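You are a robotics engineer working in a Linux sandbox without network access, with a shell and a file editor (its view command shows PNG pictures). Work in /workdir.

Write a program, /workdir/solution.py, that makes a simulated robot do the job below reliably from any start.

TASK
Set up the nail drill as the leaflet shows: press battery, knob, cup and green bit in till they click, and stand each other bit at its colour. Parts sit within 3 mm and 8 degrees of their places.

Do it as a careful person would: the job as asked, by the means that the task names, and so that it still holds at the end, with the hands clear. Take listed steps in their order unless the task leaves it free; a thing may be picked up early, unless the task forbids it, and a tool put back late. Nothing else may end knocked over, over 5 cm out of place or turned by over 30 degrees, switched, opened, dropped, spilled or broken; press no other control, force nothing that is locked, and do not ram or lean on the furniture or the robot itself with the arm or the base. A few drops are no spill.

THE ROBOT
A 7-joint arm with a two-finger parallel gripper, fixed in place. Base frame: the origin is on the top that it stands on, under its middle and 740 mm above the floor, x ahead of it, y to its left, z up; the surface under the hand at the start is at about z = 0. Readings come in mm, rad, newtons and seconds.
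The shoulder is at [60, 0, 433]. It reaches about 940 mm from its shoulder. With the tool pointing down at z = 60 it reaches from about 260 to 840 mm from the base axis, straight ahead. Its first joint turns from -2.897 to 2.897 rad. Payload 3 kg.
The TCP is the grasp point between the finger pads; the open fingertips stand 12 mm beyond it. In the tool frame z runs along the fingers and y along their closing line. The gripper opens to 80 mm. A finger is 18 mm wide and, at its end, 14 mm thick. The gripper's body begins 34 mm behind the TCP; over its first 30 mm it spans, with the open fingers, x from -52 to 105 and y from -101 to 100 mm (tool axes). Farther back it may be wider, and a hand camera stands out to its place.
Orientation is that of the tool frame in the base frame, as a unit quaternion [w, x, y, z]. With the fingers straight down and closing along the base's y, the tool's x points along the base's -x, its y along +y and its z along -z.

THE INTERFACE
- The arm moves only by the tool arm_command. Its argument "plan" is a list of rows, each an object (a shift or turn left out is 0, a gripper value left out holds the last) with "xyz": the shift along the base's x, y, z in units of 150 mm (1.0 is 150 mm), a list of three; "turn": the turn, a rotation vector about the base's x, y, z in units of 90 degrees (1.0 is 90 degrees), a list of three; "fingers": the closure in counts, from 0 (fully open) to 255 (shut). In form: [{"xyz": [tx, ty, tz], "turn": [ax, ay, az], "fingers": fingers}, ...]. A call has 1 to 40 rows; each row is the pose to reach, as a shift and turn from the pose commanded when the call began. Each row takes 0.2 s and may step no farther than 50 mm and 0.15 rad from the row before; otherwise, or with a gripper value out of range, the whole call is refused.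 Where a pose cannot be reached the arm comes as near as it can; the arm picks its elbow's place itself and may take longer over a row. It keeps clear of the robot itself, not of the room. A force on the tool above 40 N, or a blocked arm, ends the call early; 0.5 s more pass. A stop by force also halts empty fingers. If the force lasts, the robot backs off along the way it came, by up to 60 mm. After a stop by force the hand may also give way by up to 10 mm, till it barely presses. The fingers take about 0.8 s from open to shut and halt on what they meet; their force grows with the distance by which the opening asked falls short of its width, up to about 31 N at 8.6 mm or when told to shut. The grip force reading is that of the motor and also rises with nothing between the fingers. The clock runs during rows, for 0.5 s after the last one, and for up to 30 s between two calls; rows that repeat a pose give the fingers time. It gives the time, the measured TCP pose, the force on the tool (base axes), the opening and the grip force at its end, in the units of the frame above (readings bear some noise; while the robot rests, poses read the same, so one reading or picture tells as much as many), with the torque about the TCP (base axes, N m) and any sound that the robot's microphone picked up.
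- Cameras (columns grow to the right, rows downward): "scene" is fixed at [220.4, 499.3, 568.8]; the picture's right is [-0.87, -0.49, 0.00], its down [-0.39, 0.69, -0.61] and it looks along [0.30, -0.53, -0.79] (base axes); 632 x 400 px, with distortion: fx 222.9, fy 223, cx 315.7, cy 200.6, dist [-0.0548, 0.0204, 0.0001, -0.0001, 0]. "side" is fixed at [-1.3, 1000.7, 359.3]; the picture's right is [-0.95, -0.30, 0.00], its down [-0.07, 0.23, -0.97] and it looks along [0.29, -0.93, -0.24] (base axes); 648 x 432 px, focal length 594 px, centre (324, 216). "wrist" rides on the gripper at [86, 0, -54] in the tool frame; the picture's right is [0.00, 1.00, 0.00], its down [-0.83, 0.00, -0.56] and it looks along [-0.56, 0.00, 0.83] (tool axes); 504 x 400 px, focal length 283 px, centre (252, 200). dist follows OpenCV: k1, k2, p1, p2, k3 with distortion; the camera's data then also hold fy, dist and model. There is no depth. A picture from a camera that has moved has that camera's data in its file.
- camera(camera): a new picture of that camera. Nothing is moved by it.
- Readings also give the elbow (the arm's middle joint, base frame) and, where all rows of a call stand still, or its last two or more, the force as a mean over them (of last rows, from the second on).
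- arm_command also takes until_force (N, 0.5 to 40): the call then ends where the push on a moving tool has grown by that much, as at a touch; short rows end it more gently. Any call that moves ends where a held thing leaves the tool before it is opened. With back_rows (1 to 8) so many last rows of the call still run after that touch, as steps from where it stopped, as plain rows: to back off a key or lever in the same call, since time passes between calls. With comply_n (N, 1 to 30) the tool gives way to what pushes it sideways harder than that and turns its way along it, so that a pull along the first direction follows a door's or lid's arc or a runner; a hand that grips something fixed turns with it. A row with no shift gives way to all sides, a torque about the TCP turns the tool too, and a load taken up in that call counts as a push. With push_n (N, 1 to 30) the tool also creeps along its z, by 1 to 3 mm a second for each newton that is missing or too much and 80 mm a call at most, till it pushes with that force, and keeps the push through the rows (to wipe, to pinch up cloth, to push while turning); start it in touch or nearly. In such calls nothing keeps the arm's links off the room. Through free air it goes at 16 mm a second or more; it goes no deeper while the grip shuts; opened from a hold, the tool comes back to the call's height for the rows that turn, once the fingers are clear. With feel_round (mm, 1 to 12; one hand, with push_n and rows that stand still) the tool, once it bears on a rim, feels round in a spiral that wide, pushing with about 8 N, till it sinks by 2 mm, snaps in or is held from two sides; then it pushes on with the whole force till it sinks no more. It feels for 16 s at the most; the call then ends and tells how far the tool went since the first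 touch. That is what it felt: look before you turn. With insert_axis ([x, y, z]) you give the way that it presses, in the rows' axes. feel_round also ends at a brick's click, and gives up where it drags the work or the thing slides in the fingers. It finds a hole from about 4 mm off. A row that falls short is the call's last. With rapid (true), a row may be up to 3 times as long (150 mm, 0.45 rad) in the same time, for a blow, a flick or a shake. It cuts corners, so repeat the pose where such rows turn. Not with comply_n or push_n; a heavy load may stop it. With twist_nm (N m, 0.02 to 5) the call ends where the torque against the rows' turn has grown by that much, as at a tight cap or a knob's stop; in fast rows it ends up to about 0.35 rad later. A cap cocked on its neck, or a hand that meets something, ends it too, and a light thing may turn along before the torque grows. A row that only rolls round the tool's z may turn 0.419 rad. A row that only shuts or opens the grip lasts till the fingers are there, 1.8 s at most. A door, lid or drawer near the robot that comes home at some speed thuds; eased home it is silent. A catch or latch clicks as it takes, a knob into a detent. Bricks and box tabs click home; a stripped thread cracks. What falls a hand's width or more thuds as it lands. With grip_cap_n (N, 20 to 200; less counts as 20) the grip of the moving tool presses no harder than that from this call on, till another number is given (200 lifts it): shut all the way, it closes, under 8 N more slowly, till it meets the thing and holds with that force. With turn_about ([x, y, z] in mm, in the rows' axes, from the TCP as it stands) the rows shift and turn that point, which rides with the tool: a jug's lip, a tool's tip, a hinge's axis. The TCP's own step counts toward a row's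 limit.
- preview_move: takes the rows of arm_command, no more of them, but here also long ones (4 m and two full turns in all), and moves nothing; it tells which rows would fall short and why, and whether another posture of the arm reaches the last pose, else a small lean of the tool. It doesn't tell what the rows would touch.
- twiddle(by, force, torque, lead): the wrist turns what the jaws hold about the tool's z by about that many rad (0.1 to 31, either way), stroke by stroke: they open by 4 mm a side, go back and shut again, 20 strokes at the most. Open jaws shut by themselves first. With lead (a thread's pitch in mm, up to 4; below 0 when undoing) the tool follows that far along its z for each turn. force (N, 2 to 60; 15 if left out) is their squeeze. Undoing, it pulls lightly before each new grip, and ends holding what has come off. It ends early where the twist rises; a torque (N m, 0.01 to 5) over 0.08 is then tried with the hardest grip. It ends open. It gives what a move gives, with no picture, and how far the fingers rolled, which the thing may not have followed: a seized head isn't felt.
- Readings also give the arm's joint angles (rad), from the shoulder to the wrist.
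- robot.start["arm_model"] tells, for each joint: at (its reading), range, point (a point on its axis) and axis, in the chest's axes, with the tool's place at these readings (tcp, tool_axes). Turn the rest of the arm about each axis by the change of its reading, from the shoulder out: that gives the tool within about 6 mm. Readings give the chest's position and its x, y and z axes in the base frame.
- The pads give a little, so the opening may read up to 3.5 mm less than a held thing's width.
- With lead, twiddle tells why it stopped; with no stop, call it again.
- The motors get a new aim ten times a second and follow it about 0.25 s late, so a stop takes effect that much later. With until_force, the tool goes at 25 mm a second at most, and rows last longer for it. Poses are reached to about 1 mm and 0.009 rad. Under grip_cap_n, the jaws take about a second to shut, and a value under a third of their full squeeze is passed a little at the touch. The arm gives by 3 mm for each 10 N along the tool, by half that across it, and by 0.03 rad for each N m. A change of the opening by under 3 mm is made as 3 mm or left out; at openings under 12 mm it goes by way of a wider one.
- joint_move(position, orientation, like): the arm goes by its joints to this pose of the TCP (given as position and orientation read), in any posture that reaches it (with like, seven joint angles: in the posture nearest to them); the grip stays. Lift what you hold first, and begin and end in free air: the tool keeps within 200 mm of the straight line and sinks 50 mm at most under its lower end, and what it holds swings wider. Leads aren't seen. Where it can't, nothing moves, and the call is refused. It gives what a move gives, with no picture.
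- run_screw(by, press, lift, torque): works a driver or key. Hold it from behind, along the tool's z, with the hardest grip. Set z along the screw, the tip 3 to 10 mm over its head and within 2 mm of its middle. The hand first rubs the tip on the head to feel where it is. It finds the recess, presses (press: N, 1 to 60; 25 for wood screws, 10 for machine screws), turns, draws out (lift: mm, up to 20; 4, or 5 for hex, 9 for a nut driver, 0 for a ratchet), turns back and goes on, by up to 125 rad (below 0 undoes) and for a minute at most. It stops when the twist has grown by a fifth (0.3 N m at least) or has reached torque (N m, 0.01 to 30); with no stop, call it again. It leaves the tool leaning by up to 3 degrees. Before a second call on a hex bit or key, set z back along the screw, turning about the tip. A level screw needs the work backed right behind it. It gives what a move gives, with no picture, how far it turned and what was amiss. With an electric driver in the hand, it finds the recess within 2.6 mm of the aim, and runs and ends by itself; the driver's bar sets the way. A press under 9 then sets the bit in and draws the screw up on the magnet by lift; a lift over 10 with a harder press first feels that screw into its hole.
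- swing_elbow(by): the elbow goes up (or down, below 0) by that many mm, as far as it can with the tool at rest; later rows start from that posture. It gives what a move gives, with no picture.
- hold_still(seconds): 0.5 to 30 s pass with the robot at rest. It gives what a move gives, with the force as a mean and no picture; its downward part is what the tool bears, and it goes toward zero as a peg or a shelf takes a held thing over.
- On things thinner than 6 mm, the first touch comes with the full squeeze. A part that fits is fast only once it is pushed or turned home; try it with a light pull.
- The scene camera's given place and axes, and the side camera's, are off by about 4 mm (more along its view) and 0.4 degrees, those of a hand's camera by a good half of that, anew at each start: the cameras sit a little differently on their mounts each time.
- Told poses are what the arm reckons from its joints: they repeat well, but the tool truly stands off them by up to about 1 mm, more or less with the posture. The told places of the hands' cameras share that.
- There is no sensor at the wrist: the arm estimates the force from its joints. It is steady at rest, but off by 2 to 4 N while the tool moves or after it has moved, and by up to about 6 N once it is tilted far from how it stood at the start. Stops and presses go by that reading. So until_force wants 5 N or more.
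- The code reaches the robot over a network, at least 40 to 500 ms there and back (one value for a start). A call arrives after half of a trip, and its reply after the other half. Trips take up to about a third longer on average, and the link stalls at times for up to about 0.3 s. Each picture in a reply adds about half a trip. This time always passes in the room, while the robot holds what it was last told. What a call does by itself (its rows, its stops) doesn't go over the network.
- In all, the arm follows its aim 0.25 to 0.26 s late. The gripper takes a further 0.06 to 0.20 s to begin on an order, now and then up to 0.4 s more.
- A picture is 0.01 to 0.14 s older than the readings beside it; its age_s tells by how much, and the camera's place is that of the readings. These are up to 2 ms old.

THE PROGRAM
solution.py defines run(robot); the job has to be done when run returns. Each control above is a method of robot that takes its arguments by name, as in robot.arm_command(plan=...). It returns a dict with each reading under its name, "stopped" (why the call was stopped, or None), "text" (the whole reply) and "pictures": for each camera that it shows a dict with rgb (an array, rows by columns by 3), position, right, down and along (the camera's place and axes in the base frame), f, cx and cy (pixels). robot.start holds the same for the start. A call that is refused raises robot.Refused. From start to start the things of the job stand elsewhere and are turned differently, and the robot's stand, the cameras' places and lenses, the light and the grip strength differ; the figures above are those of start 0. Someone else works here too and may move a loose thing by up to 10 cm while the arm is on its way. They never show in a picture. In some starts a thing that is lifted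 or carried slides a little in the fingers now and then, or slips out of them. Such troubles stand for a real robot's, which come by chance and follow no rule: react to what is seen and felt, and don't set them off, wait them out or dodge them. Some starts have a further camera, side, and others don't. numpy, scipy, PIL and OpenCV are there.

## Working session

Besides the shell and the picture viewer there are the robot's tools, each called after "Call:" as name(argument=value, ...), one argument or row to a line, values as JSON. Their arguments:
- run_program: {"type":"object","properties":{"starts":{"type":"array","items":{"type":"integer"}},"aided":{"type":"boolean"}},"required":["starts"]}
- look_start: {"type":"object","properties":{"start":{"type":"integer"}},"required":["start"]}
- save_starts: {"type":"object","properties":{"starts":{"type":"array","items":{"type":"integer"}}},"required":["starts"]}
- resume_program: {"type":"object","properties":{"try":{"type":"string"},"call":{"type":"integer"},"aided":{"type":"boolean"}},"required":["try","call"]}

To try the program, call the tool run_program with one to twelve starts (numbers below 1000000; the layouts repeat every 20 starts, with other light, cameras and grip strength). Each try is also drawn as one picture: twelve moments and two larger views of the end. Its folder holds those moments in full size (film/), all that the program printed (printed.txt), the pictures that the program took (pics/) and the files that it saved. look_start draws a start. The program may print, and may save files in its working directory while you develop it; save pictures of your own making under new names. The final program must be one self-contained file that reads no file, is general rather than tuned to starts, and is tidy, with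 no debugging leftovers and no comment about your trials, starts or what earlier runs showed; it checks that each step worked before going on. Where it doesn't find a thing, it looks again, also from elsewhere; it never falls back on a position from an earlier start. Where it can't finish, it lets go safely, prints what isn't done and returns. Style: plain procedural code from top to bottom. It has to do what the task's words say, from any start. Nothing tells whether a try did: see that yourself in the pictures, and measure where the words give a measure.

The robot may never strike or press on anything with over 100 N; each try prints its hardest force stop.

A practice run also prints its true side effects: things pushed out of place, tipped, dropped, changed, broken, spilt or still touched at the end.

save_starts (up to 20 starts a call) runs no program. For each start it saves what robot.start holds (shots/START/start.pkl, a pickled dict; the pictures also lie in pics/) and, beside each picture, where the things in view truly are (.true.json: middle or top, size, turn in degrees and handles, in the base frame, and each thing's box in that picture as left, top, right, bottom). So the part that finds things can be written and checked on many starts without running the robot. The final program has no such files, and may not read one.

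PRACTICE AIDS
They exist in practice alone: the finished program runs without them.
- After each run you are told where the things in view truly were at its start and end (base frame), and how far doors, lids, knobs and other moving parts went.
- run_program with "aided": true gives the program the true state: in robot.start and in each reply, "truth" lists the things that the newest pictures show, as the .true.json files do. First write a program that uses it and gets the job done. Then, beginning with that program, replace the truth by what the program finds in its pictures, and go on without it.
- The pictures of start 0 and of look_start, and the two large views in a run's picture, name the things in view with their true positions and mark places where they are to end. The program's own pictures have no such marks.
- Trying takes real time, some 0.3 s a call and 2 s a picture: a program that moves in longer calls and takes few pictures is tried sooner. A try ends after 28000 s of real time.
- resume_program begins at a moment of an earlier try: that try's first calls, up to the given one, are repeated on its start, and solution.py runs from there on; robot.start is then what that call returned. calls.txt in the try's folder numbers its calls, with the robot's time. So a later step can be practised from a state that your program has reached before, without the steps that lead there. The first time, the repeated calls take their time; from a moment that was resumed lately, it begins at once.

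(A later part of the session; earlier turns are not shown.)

```bash
cd /workdir; cat src/a_head.py src/b_arm.py src/c_parts.py
```

```text
"""Set up the nail drill: battery, knob, cup, handpiece, green bit, then the other bits.

Lengths are in mm. A pose is a pair (position, rotation matrix) in the base frame.
"""
import cv2
import numpy as np
from scipy.spatial import ConvexHull
from scipy.spatial.transform import Rotation

X, Y, Z = np.eye(3)

# What the program knows at the moment: the robot, its last readings and the things found.
state = {}
things = {}
dice = np.random.default_rng(0)


class Failed(Exception):
    """A step did not work."""


# ---------------------------------------------------------------- geometry

def unit(v):
    v = np.asarray(v, float)
    return v / (np.linalg.norm(v, axis=-1, keepdims=True) + 1e-12)


def turn(vector):
    return Rotation.from_rotvec(vector).as_matrix()


def turn_between(start, end):
    return Rotation.from_matrix(end @ start.T).as_rotvec()


def heading(angle):
    return np.stack([np.cos(angle), np.sin(angle), 0 * angle], -1)


def frame(z, x=X):
    """The rotation with this z axis whose x axis is nearest to x."""
    z = unit(z)
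    if abs(unit(x) @ z) > 0.9999:
        x = np.roll(z, 1)
    x = unit(x - z * (x @ z))
    return np.stack([x, np.cross(z, x), z], 1)


def angle_between(a, b):
    return np.degrees(np.arccos(np.clip(unit(a) @ unit(b), -1, 1)))


def compose(a, b):
    return a[0] + a[1] @ b[0], a[1] @ b[1]


def inverse(pose):
    return -pose[1].T @ pose[0], pose[1].T


def apply(pose, points):
    return np.asarray(points, float) @ pose[1].T + pose[0]


def shifted(pose, shift):
    return pose[0] + shift, pose[1]


def grid(*axes):
    return np.stack(np.meshgrid(*axes, indexing='ij'), -1).reshape(-1, len(axes))


# ---------------------------------------------------------------- the arm and its room

SHOULDER = np.array([60.0, 0, 433])
JOINT_AXES = (2, 1, 2, 1, 2, 1, 2)
JOINT_STEPS = np.array([[0, 0, 0], [0, 0, 0], [0, 0, 316], [82.5, 0, 0], [-82.5, 0, 384],
                        [0, 0, 0], [-88, 0, 207]])
JOINT_LOW = np.array([-2.86, -1.72, -2.86, 0.11, -2.86, -0.57, -3.64])
JOINT_HIGH = np.array([2.86, 1.72, 2.86, 3.03, 2.86, 3.12, 2.07])
# Balls (x, y, z, radius) that cover the links, in the frame of the joint that carries them.
LINK_BALLS = {
    2: [(0, 0, -80, 65), (82, 45, 0, 65)],
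    3: [(0, -45, 0, 65), (-80, 0, 90, 65)],
    4: [(0, 0, -220, 65), (0, 50, -165, 52), (0, 80, -115, 42), (0, 85, -65, 45), (0, 65, 0, 62)],
    5: [(0, 0, 0, 56), (-45, 0, 0, 56), (-88, 0, -40, 52), (-88, 0, 5, 52), (-88, 0, 45, 50)]}
SHOULDER_BALLS = [(0, 80, 0), (0, -80, 0), (0, 0, 0), (0, 0, -120), (0, 0, -200)]
CAMERA = (np.array([86.0, 0, -54]), frame([-0.5614, 0, 0.8275], Y))
TIP = 12.0


def block(pose, size, rounded=False):
    """An obstacle: a box, or a cylinder along its z."""
    return pose[0], pose[1], np.asarray(size, float) / 2, rounded


def upright(x, y, z, yaw=0.0):
    return np.array([x, y, z], float), turn(Z * yaw)


TABLE = block(upright(0, 0, -500), (4000, 4000, 1000))
LOW_AIR = block(upright(0, 0, -440), (4000, 4000, 1000))
# The robot's plate and its pole, then its pedestal and its fixed links.
STAND = [block(upright(-25, 42, 85), (346, 346, 30)), block(upright(-165, 165, 600), (90, 90, 1000), True),
         block(upright(0, 0, 35), (280, 280, 70), True), block(upright(0, 0, 160), (200, 190, 120)),
         block(upright(60, 0, 300), (160, 160, 400), True), block(upright(60, 0, 433), (250, 250, 130), True)]


def shell(low, high, step):
    """Points on the faces of a box."""
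    points = grid(*[np.linspace(a, b, int(np.ceil((b - a) / step)) + 1) for a, b in zip(low, high)])
    return points[((points == low) | (points == high)).any(1)]


FINGER_POINTS = np.vstack([shell((-9, 0, -5), (9, 14, TIP), 6)] + [grid([-10, 0, 10], [y - 10, y], [z])
                                                                   for y, z in ((18, -11), (23, -17), (27, -23), (27, -29))])
BODY_POINTS = np.vstack([
    shell((-20, -100, -70), (20, 100, -34), 15), shell((-31, -103, -128), (31, 103, -85), 30),
    shell((-52, -17, -80), (-28, 17, -46), 18), grid([-50, -25], [-90, -60], [-135, -105]),
    np.linspace((35, 0, -82), (80, 0, -60), 5), apply(CAMERA, shell((-17, -11, -26), (17, 11, 0), 14))])


def finger_points(opening):
    finger = FINGER_POINTS + Y * opening / 2
    return np.vstack([finger, finger * (1, -1, 1)])


def distance_to(obstacle, points):
    centre, rotation, half, rounded = obstacle
    local = abs((points - centre) @ rotation)
    if rounded:
        local, half = np.stack([np.hypot(local[..., 0], local[..., 1]), local[..., 2]], -1), half[1:]
    local = local - half
    return np.sqrt((np.maximum(local, 0) ** 2).sum(-1)) + np.minimum(local.max(-1), 0)


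def clearance(points, margins, obstacles):
    """For each set of points (sets by points by 3), the least spare distance to the obstacles, 40 at most."""
    spare = np.full(len(points), 40.0)
    middle = (points.max(1) + points.min(1)) / 2
    reach = np.linalg.norm(points.max(1) - middle, axis=1) + np.max(margins) + 40
    for obstacle in obstacles:
        near = np.flatnonzero((spare > -3) & (distance_to(obstacle, middle) < reach))
        if len(near):
            spare[near] = np.minimum(spare[near], (distance_to(obstacle, points[near]) - margins).min(1))
    return spare


def spin(axis, angles):
    """Rotations about the y (1) or z (2) axis."""
    i, j = (axis + 1) % 3, (axis + 2) % 3
    rotation = np.zeros(np.shape(angles) + (3, 3))
    rotation[..., axis, axis] = 1
    rotation[..., i, i] = rotation[..., j, j] = np.cos(angles)
    rotation[..., j, i] = np.sin(angles)
    rotation[..., i, j] = -np.sin(angles)
    return rotation


def link_frames(joints):
    """The frames of the seven joints for many postures; the last one is the tool's."""
    position, rotation, frames = np.tile(SHOULDER, (len(joints), 1)), np.eye(3), []
    for k in range(7):
        position = position + rotation @ JOINT_STEPS[k]
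        rotation = rotation @ spin(JOINT_AXES[k], joints[:, k])
        frames.append((position, rotation))
    return frames


def carried(frames, points):
    return frames[0][:, None] + np.asarray(points, float) @ frames[1].transpose(0, 2, 1)


def hand_clearance(poses, opening, obstacles):
    return np.minimum(clearance(carried(poses, finger_points(opening)), 0.8, obstacles),
                      clearance(carried(poses, BODY_POINTS), 4, obstacles))


def arm_clearance(joints, obstacles):
    """For each posture, how far the links stay from the obstacles; of the robot itself, the shoulder counts."""
    frames = link_frames(joints)
    others = [each for each in obstacles if not any(each is own for own in STAND[2:])]
    shoulder = carried(frames[0], SHOULDER_BALLS)
    spare = np.full(len(joints), 40.0)
    for link, balls in LINK_BALLS.items():
        centres, radii = carried(frames[link], np.array(balls)[:, :3]), np.array(balls)[:, 3]
        spare = np.minimum(spare, clearance(centres, radii + 8, others))
        if link >= 4 and len(others) < len(obstacles):
            apart = np.linalg.norm(centres[:, None] - shoulder[:, :, None], axis=-1) - radii
            spare = np.minimum(spare, apart.min((1, 2)) - 75)
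    return spare


def postures(pose, rolls=np.arange(-3.6, 2.05, 0.04)):
    """All postures that reach a pose, for these angles of the last joint."""
    hand = pose[1] @ spin(2, -rolls)
    span = pose[0] - hand @ JOINT_STEPS[6] - SHOULDER
    upper, lower = np.hypot(82.5, 316), np.hypot(82.5, 384)
    with np.errstate(invalid='ignore'):
        elbow = np.arccos(((span ** 2).sum(1) - upper ** 2 - lower ** 2) / (2 * upper * lower))
        elbow += np.arctan2(82.5, 316) + np.arctan2(82.5, 384)
        forearm = spin(1, -elbow) @ np.array([82.5, 0, 316]) + JOINT_STEPS[4]
        seen = np.einsum('nij,ni->nj', hand, span)
        spread = np.arccos(forearm[:, 2] / np.hypot(seen[:, 0], seen[:, 2]))
    found = []
    for side in (1, -1):
        wrist = (np.arctan2(-seen[:, 0], seen[:, 2]) + side * spread + 1) % (2 * np.pi) - 1
        local = np.einsum('nij,nj->ni', spin(1, wrist), seen) * np.sign(forearm[:, :1])
        twist = np.arctan2(-local[:, 1], local[:, 0])
        top = hand @ spin(1, -wrist) @ spin(2, -twist) @ spin(1, -elbow)
        for lean in (1, -1):
            found.append(np.stack([np.arctan2(lean * top[:, 1, 2], lean * top[:, 0, 2]),
                                   lean * np.arccos(np.clip(top[:, 2, 2], -1, 1)),
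                                   np.arctan2(lean * top[:, 2, 1], -lean * top[:, 2, 0]),
                                   elbow, twist, wrist, rolls], 1))
    found = np.vstack(found)
    return found[((found > JOINT_LOW) & (found < JOINT_HIGH)).all(1)]


def limit_room(joints):
    return np.minimum(joints - JOINT_LOW, JOINT_HIGH - joints).min(-1)


def strain(joints):
    """How awkward postures are: near the joints' limits, or with the arm twisted."""
    room = np.minimum(joints - JOINT_LOW, JOINT_HIGH - joints)
    return ((np.maximum(0.3 - room, 0) / 0.15) ** 2).sum(-1) + 0.5 * joints[..., 2] ** 2 + 0.15 * joints[..., 4] ** 2


def follow(joints, pose):
    """The posture that the arm comes to on a straight way to a pose, or None where it cannot."""
    joints = np.array(joints, float)
    for _ in range(40):
        frames = link_frames(joints[None])
        position, rotation = frames[6][0][0], frames[6][1][0]
        error = np.r_[(pose[0] - position) / 300, turn_between(rotation, pose[1])]
        if np.linalg.norm(error) < 1e-3:
            return joints
        axes = np.array([r[0][:, k] for (_, r), k in zip(frames, JOINT_AXES)])
        arms = position - np.array([p[0] for p, _ in frames])
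        room = np.clip(np.minimum(joints - JOINT_LOW, JOINT_HIGH - joints) / 0.2, 0.02, 1)
        jacobian = np.hstack([np.cross(axes, arms) / 300, axes]).T * room
        step = room * (jacobian.T @ np.linalg.solve(jacobian @ jacobian.T + 1e-5 * np.eye(6), error))
        joints = np.clip(joints + step * min(1, 0.15 / abs(step).max()), JOINT_LOW + 0.01, JOINT_HIGH - 0.01)
    return None


# ---------------------------------------------------------------- the things and their shapes

def piece(colour, points):
    """A convex piece of a thing: its colour, its corners, the planes that bound it and a ball that holds it."""
    hull = ConvexHull(points)
    middle = (hull.min_bound + hull.max_bound) / 2
    return dict(colour=colour, corners=hull.points[hull.vertices], planes=np.unique(hull.equations.round(4), axis=0),
                middle=middle, radius=np.linalg.norm(hull.points - middle, axis=1).max())


def lathe(colour, *outline, at=(0, 0)):
    """A round piece from its outline of (z, radius) pairs."""
    circle = heading(np.linspace(0, 2 * np.pi, 32, endpoint=False))
    return piece(colour, np.vstack([circle * radius + (*at, z) for z, radius in outline]))


def slab(colour, length, width, low, high, corner, at=(0, 0)):
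    """A box with rounded upright edges."""
    arcs = heading(np.linspace(0, 2 * np.pi, 24, endpoint=False) + np.pi / 24)
    rim = arcs * corner + np.sign(arcs) * (length / 2 - corner, width / 2 - corner, 0)
    return piece(colour, np.vstack([rim + (*at, low), rim + (*at, high)]))


def bit(colour, *head):
    return [lathe(colour, *head), lathe('metal', (0, 1.1), (0.6, 1.55), (26, 1.55))]


RINGS = {'yellow': (-48, -36), 'blue': (-16, -36), 'red': (16, -36), 'black': (48, -36)}
BITS = ('green', *RINGS)
BOARDS = ('first board', 'second board')
LEAFLET_UP = np.array([0.5, 0, 0.866])
BOARD = [slab('wood', 170, 240, -20, 0, 5)]

# The first piece of a part is the one it is known by. A part's origin is at the end that goes in, its z runs
# to the other end. The origin of the dock and of a board is in its top, the leaflet's in its lower edge.
SHAPES = {
    'dock': [slab('white', 170, 110, -38, -0.2, 12.5), lathe('pink', (0, 15.5), (0.1, 15.5), at=(56, 22))]
    + [lathe(colour, (0, 8.85), (0.1, 8.85), at=at) for colour, at in RINGS.items()],
    'leaflet': [piece('white', grid([0, 3], [-210, 210], [0, 305]) @ np.array([X, Y, LEAFLET_UP]))],
    'first board': BOARD,
    'second board': BOARD,
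    'battery': [slab('black', 34.6, 20.6, 0.3, 57.4, 1)]
    + [piece('pink', grid([-16, 16], [10.3 * side, 10.4 * side], [48.5, 54.5])) for side in (1, -1)],
    'knob': [lathe('grey', (18.1, 13.2), (18.2, 13.2)), lathe('metal', (15.7, 14.9), (18.1, 13.2)),
             lathe('metal', (0, 14.9), (15.7, 14.9))],
    'cup': [lathe('pink', (12.3, 14.8), (43.8, 14.8)), lathe('pink', (0, 4.2), (1, 5), (12.3, 5)),
            lathe('hollow', (43.8, 10.5), (43.9, 10.5))],
    'handpiece': [lathe('orange', (0, 9), (1, 10), (61.4, 10)), lathe('black', (61.4, 10), (68, 8.5)),
                  lathe('black', (68, 8.5), (93.3, 7.5)), lathe('metal', (93.3, 7.5), (109.7, 5.8))],
    'green': bit('green', (26, 4.9), (38, 4.9), (44, 3.7), (49, 1.2)),
    'black': bit('black', (26, 2.7), (30, 5.6), (35, 6.4), (41, 5.1), (44, 2)),
    'red': bit('red', (26, 3.45), (43.5, 5.2), (47, 2.9)),
    'blue': bit('blue', (26, 6), (30, 6), (48, 2.5)),
    'yellow': bit('yellow', (26, 4.95), (45.6, 4.95))}

# In the leaflet's order. grip: the height on the part to hold it at; seat: where its origin belongs on the dock
# (on the handpiece, for the green bit); depth: how far it goes in there; sunk: how far it goes into a board;
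# play: how far beside its way in it may come down and still find it.
PARTS = {
    'battery': dict(grip=48, seat=(-56, 22, -26), depth=26, sunk=0, play=1.5, clicks=True),
    'knob': dict(grip=11, seat=(0, 20, 0), depth=11, sunk=0, play=1.2, clicks=True),
    'cup': dict(grip=33, seat=(56, 22, -12), depth=12, sunk=12, play=1.5, clicks=True),
    'handpiece': dict(grip=80, seat=(56, 22, 4), depth=28, sunk=16, play=1.5, clicks=False),
    'green': dict(grip=36, seat=(0, 0, 94), depth=16, sunk=15, play=1.2, clicks=True),
    'black': dict(grip=35.5, seat=(*RINGS['black'], -18), depth=18, sunk=15, play=2, clicks=False),
    'red': dict(grip=41, seat=(*RINGS['red'], -18), depth=18, sunk=15, play=2, clicks=False),
    'blue': dict(grip=33, seat=(*RINGS['blue'], -18), depth=18, sunk=15, play=2, clicks=False),
    'yellow': dict(grip=37, seat=(*RINGS['yellow'], -18), depth=18, sunk=15, play=2, clicks=False)}


def corners_of(name):
    return np.vstack([each['corners'] for each in SHAPES[name]])


def size_of(name):
    return np.ptp(corners_of(name), axis=0)


def middle_of(name, pose):
    corners = corners_of(name)
    return apply(pose, (corners.min(0) + corners.max(0)) / 2)


def base_of(name):
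    return 'handpiece' if name == 'green' else 'dock'


def seat_of(name):
    return compose(things[base_of(name)], upright(*PARTS[name]['seat']))


def blocks_of(name, pose):
    """The obstacles that a thing makes."""
    if name == 'leaflet':
        return [block(compose(pose, (LEAFLET_UP * 152 + (87, 0, -50), frame(LEAFLET_UP))), (204, 424, 310))]
    blocks = []
    for each in SHAPES[name]:
        size = np.ptp(each['corners'], axis=0)
        if size.min() > 1:
            rounded = name in PARTS and name != 'battery'
            blocks.append(block((apply(pose, each['middle']), pose[1]), np.maximum(size, (5, 5, 0)), rounded))
    if name == 'dock':
        blocks.append(block(compose(pose, upright(0, 20, 5.5)), (6, 6, 11), True))
    return blocks


def fixed_blocks():
    return [TABLE] + STAND + state['walls']


def loose_blocks(*but):
    poses = [*things.items(), *((name, seat_of(name)) for name in state['doubted'] if base_of(name) in things)]
    return [each for name, pose in poses if name not in but for each in blocks_of(name, pose)]


def obstacles(*but):
    """All that the hand has to keep clear of."""
    return fixed_blocks() + loose_blocks(*but)
```

```bash
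cd /workdir; cat src/d_move.py src/e_see.py
```

```text
# ---------------------------------------------------------------- moving

def tool():
    w, x, y, z = state['reading']['orientation']
    return np.array(state['reading']['position'], float), Rotation.from_quat([x, y, z, w]).as_matrix()


def joints():
    return np.array(state['reading']['joint angles'], float)


def gap():
    return state['reading']['finger_gap']


def tool_at(posture):
    position, rotation = link_frames(posture[None])[6]
    return position[0], rotation[0]


def note(reply, aim):
    """Keeps a move's readings and the pose that the arm is now told to hold; true if the move ran to its end."""
    state['reading'] = reply
    state['heard'] += str(reply.get('heard') or '')
    state['aim'] = tool() if reply['stopped'] else aim
    if state['held'] and gap() < 2:
        name, state['held'], state['lost'] = state['held'], None, True
        raise Failed(f'the {name} slipped out of the fingers')
    return not reply['stopped']


def glide(pose, step=10.0, **options):
    """Moves the tool straight to a pose, by this many mm a row."""
    position, rotation = state['aim']
    shift, twist = pose[0] - position, turn_between(rotation, pose[1])
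    count = min(int(max(np.linalg.norm(shift) / step, np.linalg.norm(twist) / 0.1)) + 1, 40)
    rows = [{'xyz': (shift * share / 150).tolist(), 'turn': (twist * share / (np.pi / 2)).tolist()}
            for share in np.linspace(0, 1, count + 1)[1:]]
    return note(state['robot'].arm_command(plan=rows, **options), pose)


def feel_to(pose, step=5.0, force=8):
    """Moves the tool straight to a pose, with care; it has to arrive."""
    glide(pose, step, until_force=force)
    if np.linalg.norm(tool()[0] - pose[0]) > 2.5:
        raise Failed('the hand was held up on its way')


def backed(pose, distance):
    return shifted(pose, -pose[1][:, 2] * distance)


def set_fingers(opening):
    closure = int(np.clip(255 * (1 - opening / 80), 0, 255))
    note(state['robot'].arm_command(plan=[{'fingers': closure}] * 3), state['aim'])


def spare_room(postures_, blocks):
    """For each posture, how far the arm, the hand and what it holds stay from the obstacles."""
    poses = link_frames(postures_)[6]
    spare = np.minimum(hand_clearance(poses, gap(), blocks), arm_clearance(postures_, blocks))
    if state['held']:
        half = size_of(state['held']) * (0.5, 0.5, 1)
        points = apply(state['hold'], shell(-half * (1, 1, 0), half, 12))
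        spare = np.minimum(spare, clearance(carried(poses, points), 0, blocks))
    return spare


def easy_postures(pose):
    """The postures for a pose that keep well off the joints' limits, and off those that the arm did not get to."""
    found = postures(pose)
    for missed in state['missed']:
        found = found[abs(found - missed).max(1) > 0.35]
    return found[limit_room(found) > 0.1]


def between(start, end, step):
    return np.linspace(start, end, int(abs(end - start).max() / step) + 2)[1:]


def is_clear(start, end, room):
    """Whether the straight way by the joints stays high and off all things, but near the ends of the whole journey."""
    path, (ends, groups) = between(start, end, 0.025), room
    tips = link_frames(path)[6][0]
    apart = tips[:, None] - ends
    if (tips[:, 2] < np.minimum(110, (ends[:, 2] - 5 + np.linalg.norm(apart[..., :2], axis=2)).min(1))).any():
        return False
    for blocks, margin, spares in groups:
        needed = np.minimum(margin, (spares - 2 + margin / 200 * np.linalg.norm(apart, axis=2)).min(1))
        if not all((spare_room(path[k::4], blocks) > needed[k::4]).all() for k in range(min(4, len(path)))):
            return False
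    return True


def climb(posture, room):
    """Postures that lead up from one by short clear steps, each to where there is most room."""
    found, blocks = [posture], obstacles()
    for count in range(12):
        steps = found[-1] + dice.normal(0, 0.04 + 0.015 * count, (150, 7))
        steps = np.clip(steps, JOINT_LOW + 0.06, JOINT_HIGH - 0.06)
        heights = np.minimum(link_frames(steps)[6][0][:, 2], 380)
        ranks = np.argsort(3 * strain(steps) - 2 * spare_room(steps, blocks) - heights)
        found.append(next((step for step in steps[ranks[:12]] if is_clear(found[-1], step, room)), found[-1]))
    return found


def find_way(start, goal, margin):
    """Postures between which the arm goes straight from one posture to another; None if it finds no way."""
    ends = np.array([start, goal])
    groups = (loose_blocks(), margin), (fixed_blocks(), margin / 2)
    room = link_frames(ends)[6][0], [(blocks, width, spare_room(ends, blocks)) for blocks, width in groups]
    if is_clear(start, goal, room):
        return [start, goal]
    up, down = climb(start, room), climb(goal, room)[::-1]
    for spread in np.linspace(0, 1, 80):
        middle = (up[-1] + down[0]) / 2
        folded = np.array([middle[0] + middle[2], -0.3, 0, 2.5, 0, 1, middle[6]])
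        middle += (folded - middle) * dice.uniform(0, spread) + dice.normal(0, 0.3 * spread, 7)
        middle = np.clip(middle, JOINT_LOW + 0.1, JOINT_HIGH - 0.1)
        if is_clear(up[-1], middle, room) and is_clear(middle, down[0], room):
            way, rest = [start], up[1:] + [middle] + down
            while rest:
                last = next((k for k in range(len(rest) - 1, 0, -1) if is_clear(way[-1], rest[k], room)), 0)
                way, rest = way + [rest[last]], rest[last + 1:]
            return way
    return None


def travel(goal):
    """Takes the arm to a posture by a clear way; false if it finds none."""
    for margin in (39, 39, 28, 18):
        way = find_way(joints(), goal, margin)
        if way and all(swing(posture) for a, b in zip(way, way[1:]) for posture in between(a, b, 1.0)):
            return True
    return False


def swing(posture, halvings=3):
    """Moves straight by the joints; a move that is refused is made in halves."""
    pose = tool_at(posture)
    x, y, z, w = Rotation.from_matrix(pose[1]).as_quat()
    try:
        reply = state['robot'].joint_move(position=pose[0].tolist(), orientation=[w, x, y, z], like=posture.tolist())
    except state['robot'].Refused:
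        return halvings > 0 and swing((joints() + posture) / 2, halvings - 1) and swing(posture, halvings - 1)
    return note(reply, pose)


# ---------------------------------------------------------------- seeing

# Hue, its leeway, and the saturations at which the colour begins to count and counts in full.
HUES = {'red': (358, 10, 0.38, 0.55), 'pink': (346, 24, 0.15, 0.26), 'orange': (22, 10, 0.38, 0.5),
        'yellow': (51, 12, 0.42, 0.6), 'green': (135, 30, 0.3, 0.5), 'blue': (232, 22, 0.25, 0.45),
        'wood': (43, 17, 0.12, 0.2)}


def ramp(value, none, full):
    return np.clip((value - none) / (full - none), 0, 1)


def light_level(image):
    """For each pixel, how bright the brighter things around it are."""
    value = cv2.medianBlur(image.max(2), 5)
    return cv2.GaussianBlur(cv2.dilate(value, np.ones((35, 35))), (0, 0), 10) + 0.01


def snapshot():
    """A picture of the hand's camera, with what is needed to measure in it."""
    picture = state['robot'].camera(camera='wrist')['pictures']['wrist']
    image = np.asarray(picture['rgb'], np.float32) / 255
    axes = Rotation.from_matrix(np.array([picture['right'], picture['down'], picture['along']]).T).as_matrix()
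    return dict(image=image, level=light_level(image), told=(np.array(picture['position'], float), axes),
                focal=picture['f'], centre=np.array([picture['cx'], picture['cy']]) - 0.5, gap=gap(),
                held={state['held']: compose(tool(), state['hold'])} if state['held'] else {})


def eye_of(view):
    return compose(view['told'], state['mount'])


def project(view, points):
    local = apply(inverse(eye_of(view)), points)
    return view['focal'] * local[..., :2] / np.maximum(local[..., 2:], 1) + view['centre']


def rays(view, pixels):
    local = (np.asarray(pixels, float) - view['centre']) / view['focal']
    return unit(np.concatenate([local, np.ones_like(local[..., :1])], -1)) @ eye_of(view)[1].T


def in_picture(view, pixels, border=3):
    return ((pixels > border) & (pixels < np.array(view['image'].shape[1::-1]) - 1 - border)).all(-1)


def sample(image, pixels):
    return cv2.remap(image, pixels.astype(np.float32), None, cv2.INTER_LINEAR, borderMode=cv2.BORDER_REPLICATE)


def likeness(colour, rgb, level):
    """How much, from 0 to 1, the pixels of an image look like a colour."""
    rgb = rgb * state['balance'] + np.float32(0.004)
    hue, saturation, value = cv2.split(cv2.cvtColor(rgb, cv2.COLOR_RGB2HSV))
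    if colour in HUES:
        middle, leeway, none, full = HUES[colour]
        like = ramp(abs((hue - middle + 180) % 360 - 180), 1.3 * leeway, 0.7 * leeway) * ramp(saturation, none, full)
        if colour in ('wood', 'pink'):
            like *= np.maximum(ramp(saturation, 0.58, 0.46), ramp(abs(hue - 330), 20, 14))
        return like * ramp(value, 0.04, 0.08)
    if colour == 'black':
        return ramp(value / level, 0.68, 0.45) * ramp(saturation, 0.55, 0.4)
    green = np.log(rgb[..., 1] ** 2 / (rgb[..., 0] * rgb[..., 2]))
    if colour == 'mat':
        return ramp(green, 0.09, 0.15) * ramp(abs(hue - 150), 85, 65) * ramp(saturation, 0.4, 0.3)
    return ramp(green, 0.18, 0.11) * ramp(saturation, 0.22, 0.14) * ramp(value / level, 0.25, 0.4)


def picture_likeness(view, colour):
    return likeness(colour, cv2.GaussianBlur(view['image'], (0, 0), 0.8), view['level'])


FINGER = [piece('black', grid([-9, 9], [0, 14], [-5, TIP])),
          piece('metal', np.vstack([grid([-9, 9], [9, 14], [-2, TIP]), grid([-11, 11], [17, 28], [-24])])),
          piece('metal', np.vstack([grid([-11, 11], [17, 28], [-24]), grid([-12, 12], [0, 30], [-34])]))]
PLATE = piece('black', grid([-173, 173], [-173, 173], [-15, 15]))


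def solids(view, *but):
    """What may stand in a view's way: (pose, piece, margin)."""
    hand = compose(eye_of(view), inverse(CAMERA))
    found = [(compose(hand, (Y * side * view['gap'] / 2, np.diag([side, side, 1.0]))), each, 0.7)
             for side in (1, -1) for each in FINGER]
    found.append((STAND[0][:2], PLATE, 3))
    return found + [(pose, each, 1 if name in PARTS else -1.2)
                    for name, pose in {**things, **view['held']}.items() if name not in but for each in SHAPES[name]]


def hidden(view, points, solids_):
    """Which points the camera cannot see because of these solids."""
    eye, blocked = eye_of(view)[0], np.zeros(len(points), bool)
    directions = unit(points - eye)
    for pose, each, margin in solids_:
        middle = apply(pose, each['middle']) - eye
        aside = (middle @ middle) - np.maximum(directions @ middle, 0) ** 2
        near = np.flatnonzero(~blocked & (aside < (each['radius'] + 3) ** 2))
        if len(near):
            normals = each['planes'][:, :3] @ pose[1].T
            outside = normals @ (eye - pose[0]) + each['planes'][:, 3] - margin
            closing = (eye - points[near]) @ normals.T + 1e-9
            share = outside / closing
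            enters = np.where(closing > 0, share, 0).max(1)
            blocked[near] = (enters < np.where(closing < 0, share, 1).min(1)) & (enters < 0.999)
    return blocked


def outline(name, pose, view, others):
    """The visible outline of a thing: for each piece its colour, points, their pixels and outward normals."""
    found = []
    for each in SHAPES[name]:
        corners = apply(pose, each['corners'])
        if (apply(inverse(eye_of(view)), corners)[:, 2] < 10).any():
            continue
        pixels = project(view, corners)
        hull = cv2.convexHull(pixels.astype(np.float32), returnPoints=False)[:, 0]
        hull = np.r_[hull, hull[0]]
        sides = np.diff(pixels[hull], axis=0)
        along = np.r_[0, np.cumsum(np.linalg.norm(sides, axis=1))]
        marks = np.arange(0.5, along[-1], max(2, along[-1] / 160))
        points = np.stack([np.interp(marks, along, corners[hull, k]) for k in range(3)], 1)
        normals = unit(sides[np.searchsorted(along, marks) - 1, ::-1] * (1, -1))
        pixels = project(view, points)
        around = others + [(pose, other, -0.05) for other in SHAPES[name] if other is not each]
        alike = [solid for solid in around if solid[1]['colour'] == each['colour']]
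        keep = in_picture(view, pixels) & (points[:, 2] > -3) & ~hidden(view, points, around)
        keep &= ~hidden(view, eye_of(view)[0] + 3000 * rays(view, pixels + 2 * normals), alike)
        if keep.any():
            found.append((each['colour'], points[keep], pixels[keep], normals[keep]))
    return found


def nearest_edges(view, colour, pixels, normals, reach):
    """How far along each normal a colour ends in the picture, and how clearly (0 to 1)."""
    steps = np.arange(-reach - 4.5, reach + 2.6, 0.5)
    line = pixels[:, None] + normals[:, None] * steps[:, None]
    rgb = sum(sample(view['image'], line + side * (normals[:, None, ::-1] * (1, -1))) for side in (-1, 0, 1)) / 3
    change = np.linalg.norm(rgb[:, 4:] - rgb[:, :-4], axis=2)
    before, here, after = change[:, 6:-4], change[:, 7:-3], change[:, 8:-2]
    clearness = ramp(here / (rgb[:, 9:-5].mean(2) + 0.1), 0.05, 0.3) * (here >= np.maximum(before, after))
    if colour in ('metal', 'hollow'):
        clearness *= 0.6
    else:
        like = likeness(colour, rgb, sample(view['level'], pixels[:, None]))
        if colour == 'grey':
            own = np.median(sample(view['image'], (pixels + pixels.mean(0))[None] / 2)[0], 0)
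            like *= ramp(np.linalg.norm(rgb - own, axis=2) / (np.linalg.norm(own) + 0.1), 0.12, 0.05)
        clearness *= np.maximum(like[:, 5:-9], 0.8 * like[:, :-14]) * (1 - 0.8 * like[:, 13:-1])
    preference = clearness * here ** 0.3 * np.exp(-0.5 * (steps[9:-5] / reach) ** 2)
    best = np.arange(len(pixels)), preference.argmax(1)
    nudge = (after[best] - before[best]) / (4 * here[best] - 2 * before[best] - 2 * after[best] + 1e-6)
    return steps[9:-5][best[1]] + 0.5 * np.clip(nudge, -0.5, 0.5), clearness[best]


def measure(name, pose, view, others, reach):
    """Compares a thing's outline with a picture.

    Gives rows of: the point (3), the pixels gained per mm that it moves (3), the pixels that are missing,
    how clear the edge is and the weight that the row deserves among its likes.
    """
    rows = [np.zeros((0, 9))]
    for colour, points, pixels, normals in outline(name, pose, view, others):
        missing, clearness = nearest_edges(view, colour, pixels, normals, reach)
        slant = -(normals * (pixels - view['centre'])).sum(1)
        depth = apply(inverse(eye_of(view)), points)[:, 2:]
        gain = np.c_[normals * view['focal'], slant] @ eye_of(view)[1].T / depth
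        rows.append(np.c_[points, gain, missing, clearness, (normals @ normals.T > 0.9).sum(1) ** -0.6])
    return np.vstack(rows)


def firmness(rows, missing, reach):
    """The weights of measured rows in a fit, with little say for those that disagree."""
    return rows[:, 7] * rows[:, 8] / (1 + (missing / (0.25 * reach)) ** 2) / (0.2 * reach) ** 2


def support(rows):
    """For each measured row, how well the picture bears the outline out."""
    return rows[:, 7] * np.exp(-0.5 * (rows[:, 6] / 1.2) ** 2)


def fit(name, pose, views, leeway, reaches=(6, 4, 2.5, 2, 2), axes=np.eye(3), pivot=None):
    """Lays a thing's shape over its outline in some views.

    leeway: how far it may shift (mm) and turn (degrees) along and about the axes. Gives the pose and its rows.
    """
    pivot = SHAPES[name][0]['middle'] if pivot is None else pivot
    stiffness = np.diag(np.r_[leeway[:3], np.radians(leeway[3:]), 0.3] ** -2.0)
    others = [solids(view, name) for view in views]
    start, change = pose, np.zeros(7)
    for reach in reaches:
        rows = np.vstack([measure(name, pose, view, around, reach) for view, around in zip(views, others)])
        levers = np.cross(rows[:, :3] - apply(pose, pivot), rows[:, 3:6])
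        slopes = np.c_[rows[:, 3:6] @ axes, levers @ axes, np.ones(len(rows))]
        wanted = rows[:, 6] + slopes[:, :6] @ change[:6]
        for ease in (3, 1.5, 1):
            weighted = slopes.T * firmness(rows, (wanted - slopes @ change) / ease, reach)
            change = np.linalg.solve(weighted @ slopes + stiffness, weighted @ wanted)
        rotation = turn(axes @ change[3:6]) @ start[1]
        pose = apply(start, pivot) + axes @ change[:3] - rotation @ pivot, rotation
    rows[:, 6] = wanted - slopes @ change
    return pose, rows


def calibrate(views):
    """Finds how the camera truly sits on the hand, and the dock's pose with it, from views of the dock."""
    stiffness = np.diag(np.array([2, 2, 4, 0.004, 0.004, 0.004, 20, 20, 0.5, 0.2]) ** -2.0)
    start, change, state['mount'] = things['dock'], np.zeros(10), upright(0, 0, 0)
    for reach in (9, 7, 5, 3, 2, 2):
        rows, slopes = [], []
        for view in views:
            own = measure('dock', things['dock'], view, solids(view, 'dock'), reach)
            own = own[own[:, 2] > things['dock'][0][2] - 1]
            (eye, axes), points, gain = eye_of(view), own[:, :3], own[:, 3:6]
            rows.append(own)
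            slopes.append(np.c_[-gain @ axes, np.cross(eye - points, gain) @ axes,
                                gain, np.cross(points - things['dock'][0], gain)[:, 2]])
        rows, slopes = np.vstack(rows), np.vstack(slopes)
        wanted = rows[:, 6] + slopes @ change
        for ease in (3, 1.5, 1):
            weighted = slopes.T * firmness(rows, (wanted - slopes @ change) / ease, reach) / 4
            change = np.linalg.solve(weighted @ slopes + stiffness, weighted @ wanted)
        state['mount'] = change[:3], turn(change[3:6])
        things['dock'] = start[0] + change[6:9], turn(Z * change[9]) @ start[1]
```

```bash
cd /workdir; cat src/f_find.py src/g_look.py
```

```text
# ---------------------------------------------------------------- finding things in pictures

CELL = 4.0
PLAN_X, PLAN_Y = np.arange(-500, 1000, CELL), np.arange(-900, 1000, CELL)


def around(length, width):
    points = grid(np.linspace(-1, 1, 5), np.linspace(-1, 1, 7))
    return points[abs(points).max(1) == 1] * (length / 2, width / 2)


# What tells the large things from above: the height of their origin, then (colour, height, places, weight).
BOARD_MARKS = 20, [('wood', 20, around(152, 222), 1), ('wood', 20, around(80, 110), 0.5), ('mat', 0, around(200, 270), 1)]
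MARKS = {
    'leaflet': (0, [('mat', 0, grid([-14], np.linspace(-200, 200, 11)), 1), ('mat', 0, grid([0], [-228, 228]), 1.5)]
                + [('white', z, grid([z * 0.577], np.linspace(-200, 200, 9)), 1) for z in (12, 80, 160)]),
    'dock': (40, [('white', 40, around(150, 96), 0.4), ('mat', 0, around(220, 160), 0.3), ('pink', 40, [(56, 22)], 4)]
             + [(colour, 40, [at], 4) for colour, at in RINGS.items()]),
    'first board': BOARD_MARKS,
    'second board': BOARD_MARKS}


def balance_colours(views):
    """Sets the white balance by the pale green mat."""
    logs = np.log(np.vstack([cv2.blur(view['image'], (5, 5))[::4, ::4].reshape(-1, 3) for view in views]) + 0.004)
    tints = (logs - logs[:, 1:2])[(abs(logs[:, 0] - logs[:, 2]) < 0.25) & (logs[:, 1] > -1.5)]
    green = -tints.sum(1)
    mat = np.median(tints[green > np.percentile(green, 70)], 0)
    for _ in range(8):
        mat = tints[np.linalg.norm(tints - mat, axis=1) < 0.04].mean(0)
    state['balance'] = (np.exp(-mat) * (0.87, 1, 0.93)).astype(np.float32)


def uncovered(view, solids_):
    """A mask of the pixels that show none of these solids."""
    mask = np.ones(view['image'].shape[:2], np.float32)
    for pose, each, _ in solids_:
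        corners = apply(pose, each['corners'])
        if (apply(inverse(eye_of(view)), corners)[:, 2] > 10).any():
            cv2.fillConvexPoly(mask, cv2.convexHull(np.clip(project(view, corners), -2e4, 2e4).astype(np.int32)), 0)
    return cv2.erode(mask, np.ones((5, 5)))


def from_above(views, colour, height):
    """A map of a level: from 1 where the views show this colour to -1 where they show another; 0 where unseen."""
    points = grid(PLAN_X, PLAN_Y, [height]).reshape(len(PLAN_X), -1, 3)
    total, count = 0, 0.01
    for view in views:
        pixels = np.clip(project(view, points), -9, 9999)
        seen = in_picture(view, pixels) * sample(uncovered(view, solids(view, *things)), pixels)
        total, count = total + seen * (2 * sample(picture_likeness(view, colour), pixels) - 1), count + seen
    return (total / count).astype(np.float32)


def mat_edges(views):
    """The edges of as much of the mat as the views show: their outward directions and distances."""
    mat = cv2.erode((from_above(views, 'mat', 0) > 0.6).astype(np.uint8), np.ones((7, 7)))
    _, labels, stats, _ = cv2.connectedComponentsWithStats(mat)
    cells = np.argwhere((mat > 0) & (stats[labels, cv2.CC_STAT_AREA] > 300))
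    if len(cells) < 3:
        raise Failed('the mat was not found')
    corners = cv2.convexHull((cells * CELL + (PLAN_X[0], PLAN_Y[0])).astype(np.float32))
    edges = ConvexHull(cv2.approxPolyDP(corners, 12, True)[:, 0]).equations
    return edges[:, :2], -edges[:, 2]


def inside_mat(points):
    """How far points lie within the mat's edges."""
    outward, distances = state['mat']
    return (distances - points[..., :2] @ outward.T).min(-1)


def walls_round_mat():
    """Walls along the mat's edges, but for those beside the robot."""
    return [block((np.r_[outward * (distance + 505), 0], frame(Z, np.r_[outward, 0])), (1000, 4000, 4000))
            for outward, distance in zip(*state['mat']) if distance - outward @ SHOULDER[:2] > 300]


def merit(rows):
    """How strongly pictures speak for a pose: borne out outline counts for it, the rest against it."""
    return (support(rows) - 0.22).sum()


def is_there(rows):
    return len(rows) > 12 and support(rows).mean() > 0.3


def search_large(name, views):
    """The likeliest pose of the leaflet, the dock or a board."""
    height, marks = MARKS[name]
    maps = [cv2.GaussianBlur(cv2.dilate(from_above(views, colour, z), np.ones((3 if len(places) == 1 else 1,) * 2)),
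                             (0, 0), 0.7) for colour, z, places, _ in marks]
    cells = grid(PLAN_X, PLAN_Y, [10])
    taken = inside_mat(cells) < 45
    for other in list(MARKS)[:list(MARKS).index(name)]:
        taken |= distance_to(blocks_of(other, things[other])[0], cells) < 45
    best = -np.inf, None
    for yaw in np.arange(0, 2 * np.pi, 0.06):
        score = -1000 * taken.reshape(maps[0].shape).astype(np.float32)
        for level, (_, _, places, weight) in zip(maps, marks):
            for shift in np.rint(np.asarray(places) @ turn(Z * yaw)[:2, :2].T / CELL).astype(int):
                score += weight * np.roll(level, -shift, (0, 1))
        if score.max() > best[0]:
            i, j = np.unravel_index(score.argmax(), score.shape)
            best = score.max(), upright(PLAN_X[i], PLAN_Y[j], height, yaw)
    return fit(name, best[1], views, (10, 10, 0.3, 0.01, 0.01, 4), (10, 8, 6, 4, 2, 2))[0]


def spots(name, views, count):
    """Places where the views agree on a patch of the part's colour and size."""
    main = SHAPES[name][0]
    responses, points = [], []
    for view in views:
        others = solids(view, name)
        alike = [solid for solid in others if solid[1]['colour'] == main['colour'] and solid[1] is not PLATE]
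        alike += [(things['leaflet'], SHAPES['leaflet'][0], 0)] * ('leaflet' in things) + others[:2 * len(FINGER)]
        like = picture_likeness(view, main['colour']) * uncovered(view, alike)
        size = view['focal'] * np.sort(np.ptp(main['corners'], axis=0))[1] / eye_of(view)[0][2]
        response = cv2.GaussianBlur(like, (0, 0), 0.3 * size) - cv2.GaussianBlur(like, (0, 0), size)
        responses.append(response)
        peaks = np.argwhere((response == cv2.dilate(response, np.ones((int(size) | 1,) * 2))) & (response > 0.08))
        for peak in peaks[np.argsort(-response[tuple(peaks.T)])[:25]]:
            eye, ray = eye_of(view)[0], rays(view, peak[::-1])
            if ray[2] < -0.3:
                points.append(eye + np.outer((np.arange(4, 90, 3.0) - eye[2]) / ray[2], ray))
    if not points:
        return []
    points = np.vstack(points)
    points = points[inside_mat(points) > -30]
    total, seen_by = np.zeros(len(points)), np.zeros(len(points))
    for view, response in zip(views, responses if len(points) else []):
        pixels = np.clip(project(view, points), -9, 9999)
        seen = in_picture(view, pixels) & ~hidden(view, points, solids(view, name))
        total, seen_by = total + seen * sample(response, pixels[None])[0], seen_by + seen
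    scores = total / (seen_by + 0.7) - 0.0005 * abs(points[:, 2] - 35)
    found = []
    while len(found) < count and len(points) and scores.max() > 0.04:
        found.append(points[scores.argmax()])
        scores[np.linalg.norm((points - found[-1]) * (1, 1, 0.4), axis=1) < main['radius'] * 1.2] = 0
    return found


def attitudes(name):
    """The ways that a part may stand or lie."""
    headings = heading(np.arange(12) * np.pi / 6)
    if name == 'battery':
        return [frame(z, x) for level in headings[:6] for z, x in ((Z, level), (level, Z), (level, np.cross(Z, level)))]
    leaning = [frame(level + Z * rise) for rise in (-0.5, 1) for level in headings[::2]]
    return [np.eye(3), frame(-Z)] + [frame(level) for level in headings] + leaning


def ground_under(points):
    """The height of the mat, the board or the dock that lies under each point."""
    ground = 0
    for name in ('dock', *BOARDS):
        if name in things:
            over = (abs(apply(inverse(things[name]), points)[..., :2]) < size_of(name)[:2] / 2).all(-1)
            ground = np.maximum(ground, things[name][0][2] * over)
    return ground


def floating(name, pose):
    """How far a part in this pose would float over what bears it: in a board's hole if it can, and out of it."""
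    corners = apply(pose, corners_of(name))
    ground = ground_under(corners)
    height = (corners[:, 2] - ground).min()
    in_hole = pose[1][2, 2] > 0.95 and 0 < ground.min() < 30
    return np.array([height + PARTS[name]['sunk'] * in_hole, height])


def search_part(name, views, count=9, guesses=()):
    """The poses of a part that the views speak for, the likeliest first, each with its merit."""
    def worth(found):
        return merit(found[1]) / (1 + (abs(floating(name, found[0])).min() / (0.03 * distance)) ** 2)

    main, candidates = SHAPES[name][0], []
    groups = [[(spot - rotation @ main['middle'], rotation) for rotation in attitudes(name)]
              for spot in spots(name, views, count)]
    groups = [[shifted(pose, -Z * floating(name, pose)[0]) for pose in group] for group in groups]
    for group in [[guess] for guess in guesses] + groups:
        spot = apply(group[0], main['middle'])
        near = [view for view in views if in_picture(view, project(view, spot))]
        if not near:
            continue
        distance = np.mean([np.linalg.norm(eye_of(view)[0] - spot) for view in near])
        coarse = np.clip((1600 + 60 * main['radius']) / distance, 5, 18)
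        tried = [fit(name, pose, near, (8, 8, 3, 10, 10, 15), (coarse, 0.6 * coarse)) for pose in group]
        poses = [pose for pose, _ in sorted(tried, key=worth)[-6:]]
        best = max((fit(name, pose, near, (5, 5, 5, 15, 15, 15), (6, 4, 2, 2)) for pose in poses), key=worth)
        if name == 'battery':
            upended = compose(best[0], (2 * main['middle'], turn(X * np.pi)))
            best = max(best, fit(name, upended, near, (2, 2, 2, 3, 3, 3), (3, 2, 2)), key=worth)
        if is_there(best[1]) and abs(floating(name, best[0])).min() < 0.04 * distance:
            candidates.append((worth(best) * support(best[1]).mean(), best[0]))
            if candidates[-1][0] > 30 and len(group) > 1:
                break
    return sorted(candidates, key=lambda each: -each[0])


# ---------------------------------------------------------------- looking about

def camera_pose(eye, along, down):
    """The tool's pose that has its camera at a place, looking one way."""
    return compose((eye, frame(along, np.cross(down, along))), inverse(CAMERA))


def overview(azimuth, radius=215, height=490, lean=0.33):
    """A picture from high above the mat, in a list that is empty if the arm cannot get there."""
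    outward = heading(np.radians(azimuth))
    eye = SHOULDER * (1, 1, 0) + radius * outward + height * Z
    found = easy_postures(camera_pose(eye, lean * outward - Z, outward))
    return [snapshot()] if len(found) and travel(found[strain(found).argmin()]) else []


def first_survey():
    """Pictures of the whole mat. They also tell the colours' balance and where walls may be."""
    views = [view for azimuth in state['azimuths'] for view in overview(azimuth)]
    if not views:
        raise Failed('the arm could not rise to look about')
    balance_colours(views)
    for farther in ((-55, -90, -125), (85, 120)):
        for azimuth in farther:
            state['mat'] = mat_edges(views)
            if inside_mat(SHOULDER + 430 * heading(np.radians(azimuth))) < 0:
                break
            views += overview(azimuth)
            state['azimuths'].append(azimuth)
    state['mat'] = mat_edges(views)
    state['walls'] = walls_round_mat()
    return views


def survey():
    """Pictures of the whole mat, from other places each time."""
    if not state['walls']:
        return first_survey()
    return [view for azimuth in sorted(state['azimuths']) for view in
            overview(azimuth + dice.uniform(-12, 12), dice.uniform(190, 290), dice.uniform(440, 500), dice.uniform(0.1, 0.35))]


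def views_of(point, distance, count, *but):
    """Pictures of a place from different sides, past all but these things."""
    views, blocks, screens = [], obstacles() + [LOW_AIR], obstacles(*but)
    for _ in range(count):
        choices = []
        for _ in range(250):
            sides, farther = heading(dice.uniform(0, 2 * np.pi, 2)), dice.uniform() ** 2
            along = unit(sides[0] * dice.uniform(0.2, 1) - Z)
            eye = point - along * distance * (1 + farther)
            found = easy_postures(camera_pose(eye, along, sides[1]))
            if len(found) and clearance(np.linspace(point - 25 * along, eye, 20)[None], 6, screens)[0] > 0:
                alike = sum(max(0, 1 - angle_between(along, eye_of(view)[1][:, 2]) / 50) for view in views)
                costs = strain(found) + 0.1 * ((found - joints()) ** 2).sum(1) + 6 * alike + 4 * farther
                choices.append((costs.min(), found[costs.argmin()]))
        for _, posture in sorted(choices, key=lambda each: each[0]):
            if spare_room(posture[None], blocks)[0] > 20 and travel(posture):
                views.append(snapshot())
                break
    if not views:
        raise Failed('the camera could not get near')
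    return views


def is_gone(name, views):
    """Whether views show that a thing is no longer where it was."""
    rows = fit(name, things[name], views, (3, 3, 1.5, 2, 2, 2), (10, 6, 3, 2))[1]
    return len(rows) > (25 if name in PARTS else 45) and support(rows).mean() < 0.15


def lose(name):
    things.pop(name)
    state['seated'] = [each for each in state['seated'] if each != name]
    state['lost'] = True
    raise Failed(f'the {name} is not where it was')


def look():
    """A picture that has to agree with what is known of the things in it."""
    view = snapshot()
    for name in things:
        below = unit(middle_of(name, things[name]) - eye_of(view)[0])[2] < -0.2
        if below and name not in state['seated'] and state['alarms'].count(name) < 3 and is_gone(name, [view]):
            state['alarms'].append(name)
            lose(name)
    return view


def refine(name, views):
    """Improves the pose of a thing from views near by."""
    leeway, pivot = (2, 2, 1, 2, 2, 2), None
    if name in MARKS:
        leeway = 0.7, 0.7, 0.4, 0.01, 0.01, 0.5
    elif name in state['seated']:
        leeway, pivot = (0.4, 0.4, 0.5, 1.5, 1.5, 1), np.zeros(3)
    elif name in ('battery', 'knob') and things[name][1][2, 2] > 0.995:
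        leeway = 2, 2, 1, 0.2, 0.2, 2
    pose, rows = fit(name, things[name], views, leeway, pivot=pivot)
    if len(rows) < 12 or support(rows).mean() < 0.2:
        lose(name)
    return pose


def settled(name, pose, views):
    """A part's pose put at the very height where it rests."""
    heights = floating(name, pose)
    height = heights[abs(heights).argmin()]
    if abs(height) > 4:
        return pose
    if pose[1][2, 2] < 0.985:
        return fit(name, shifted(pose, -Z * height), views, (2, 2, 0.3, 3, 3, 3))[0]
    middle, rotation = SHAPES[name][0]['middle'], frame(Z, pose[1][:, 0])
    pose = apply(pose, middle) - middle, rotation
    heights = floating(name, pose)
    lean = 2 if name in RINGS else 0.3
    return fit(name, shifted(pose, -Z * heights[abs(heights).argmin()]), views, (2, 2, 0.2, lean, lean, 3))[0]


def inspect(name, guess):
    """Looks closely at where a part seems to be; true if it is found there or near by."""
    for _ in range(2):
        things[name] = guess
        views = views_of(middle_of(name, guess), 130 + 0.6 * size_of(name)[2], 2, name)
        found = search_part(name, views, 2, [guess])
        if found and found[0][0] > 18:
            things[name] = settled(name, found[0][1], views)
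            if not any(is_gone(name, [view]) for view in views):
                return True
        found = search_part(name, views[-1:], 2)
        if not found or found[0][0] < 12:
            break
        guess = found[0][1]
    del things[name]
    return False


def track_down(name, guesses, views):
    """Looks closely at a part's likely places; then, as glare may spoil some views, at what single views suggest."""
    if not any(inspect(name, guess) for guess in guesses[:3]):
        found = sorted((each for view in views for each in search_part(name, [view], 4)), key=lambda each: -each[0])
        fresh = [pose for _, pose in found if all(np.linalg.norm(middle_of(name, pose) - middle_of(name, guess)) > 30
                                                  for guess in guesses[:3])]
        any(inspect(name, guess) for guess in fresh[:2])


def offset_from_seat(name, views):
    """How far the views show a part to stand over its seat; None if they don't show it there."""
    seat = seat_of(name)
    tried = [fit(name, shifted(seat, Z * rise), views, (0.6, 0.6, 4, 2, 2, 2), (9, 6, 4, 2, 2), pivot=np.zeros(3))
             for rise in (0, 5, 10)]
    pose, rows = max(tried, key=lambda each: merit(each[1]))
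    if len(rows) > 12 and support(rows).mean() > 0.2 and angle_between(pose[1][:, 2], seat[1][:, 2]) < 8:
        if np.linalg.norm((pose[0] - seat[0])[:2]) < 2.5:
            return pose[0][2] - seat[0][2]
    return None


def inspect_seat(name):
    """Looks closely at a part's seat; true if the part is in it, if only part of the way."""
    if base_of(name) not in things:
        return False
    offset = offset_from_seat(name, views_of(middle_of(name, seat_of(name)), 150, 2, name, base_of(name)))
    if offset is not None:
        things[name] = shifted(seat_of(name), Z * offset)
    return offset is not None


def move_with_dock():
    for name in PARTS:
        if name in state['seated'] and base_of(name) in things:
            things[name] = seat_of(name)


def measure_dock():
    """Measures the dock and what sits on it from near by. The first time, this also tells how the camera sits."""
    views = views_of(things['dock'][0], 190, 2 if state['calibrated'] else 6, 'dock', *state['seated'])
    if not state['calibrated']:
        calibrate(views)
    things['dock'] = refine('dock', views)
    if any(is_gone('dock', [view]) for view in views):
        lose('dock')
    state['calibrated'] = True
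    move_with_dock()
    for name in state['seated']:
        if is_gone(name, views):
            lose(name)


def take_stock():
    """Finds all things whose places are not known, or no longer right."""
    state['doubted'] = [name for name in state['brought'] if name not in things and name != state['held']]
    views = survey()
    gone = [name for name in things if is_gone(name, views)]
    for name in set(gone) - set(state['seated']):
        del things[name]
    moved = [name for name in MARKS if name not in things]
    for name in moved:
        things[name] = search_large(name, views)
    move_with_dock()
    guesses = {}
    for name in ('handpiece', 'cup', 'battery', 'knob', 'green', 'red', 'blue', 'yellow', 'black'):
        if name not in things and name != state['held']:
            guesses[name] = [pose for _, pose in search_part(name, views)]
            things.update({name: pose for pose in guesses[name][:1]})
    try:
        if 'dock' in moved or set(gone) & set(state['seated']):
            measure_dock()
        for name in set(moved) - {'dock'}:
            things[name] = fit(name, things[name], views, (5, 5, 0.2, 0.01, 0.01, 2))[0]
        for name in list(guesses):
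            things.pop(name, None)
            if not (name in state['doubted'] and inspect_seat(name)):
                track_down(name, guesses[name], views)
            del guesses[name]
    finally:
        for name in guesses:
            things.pop(name, None)
    state['lost'], state['doubted'] = False, []
```

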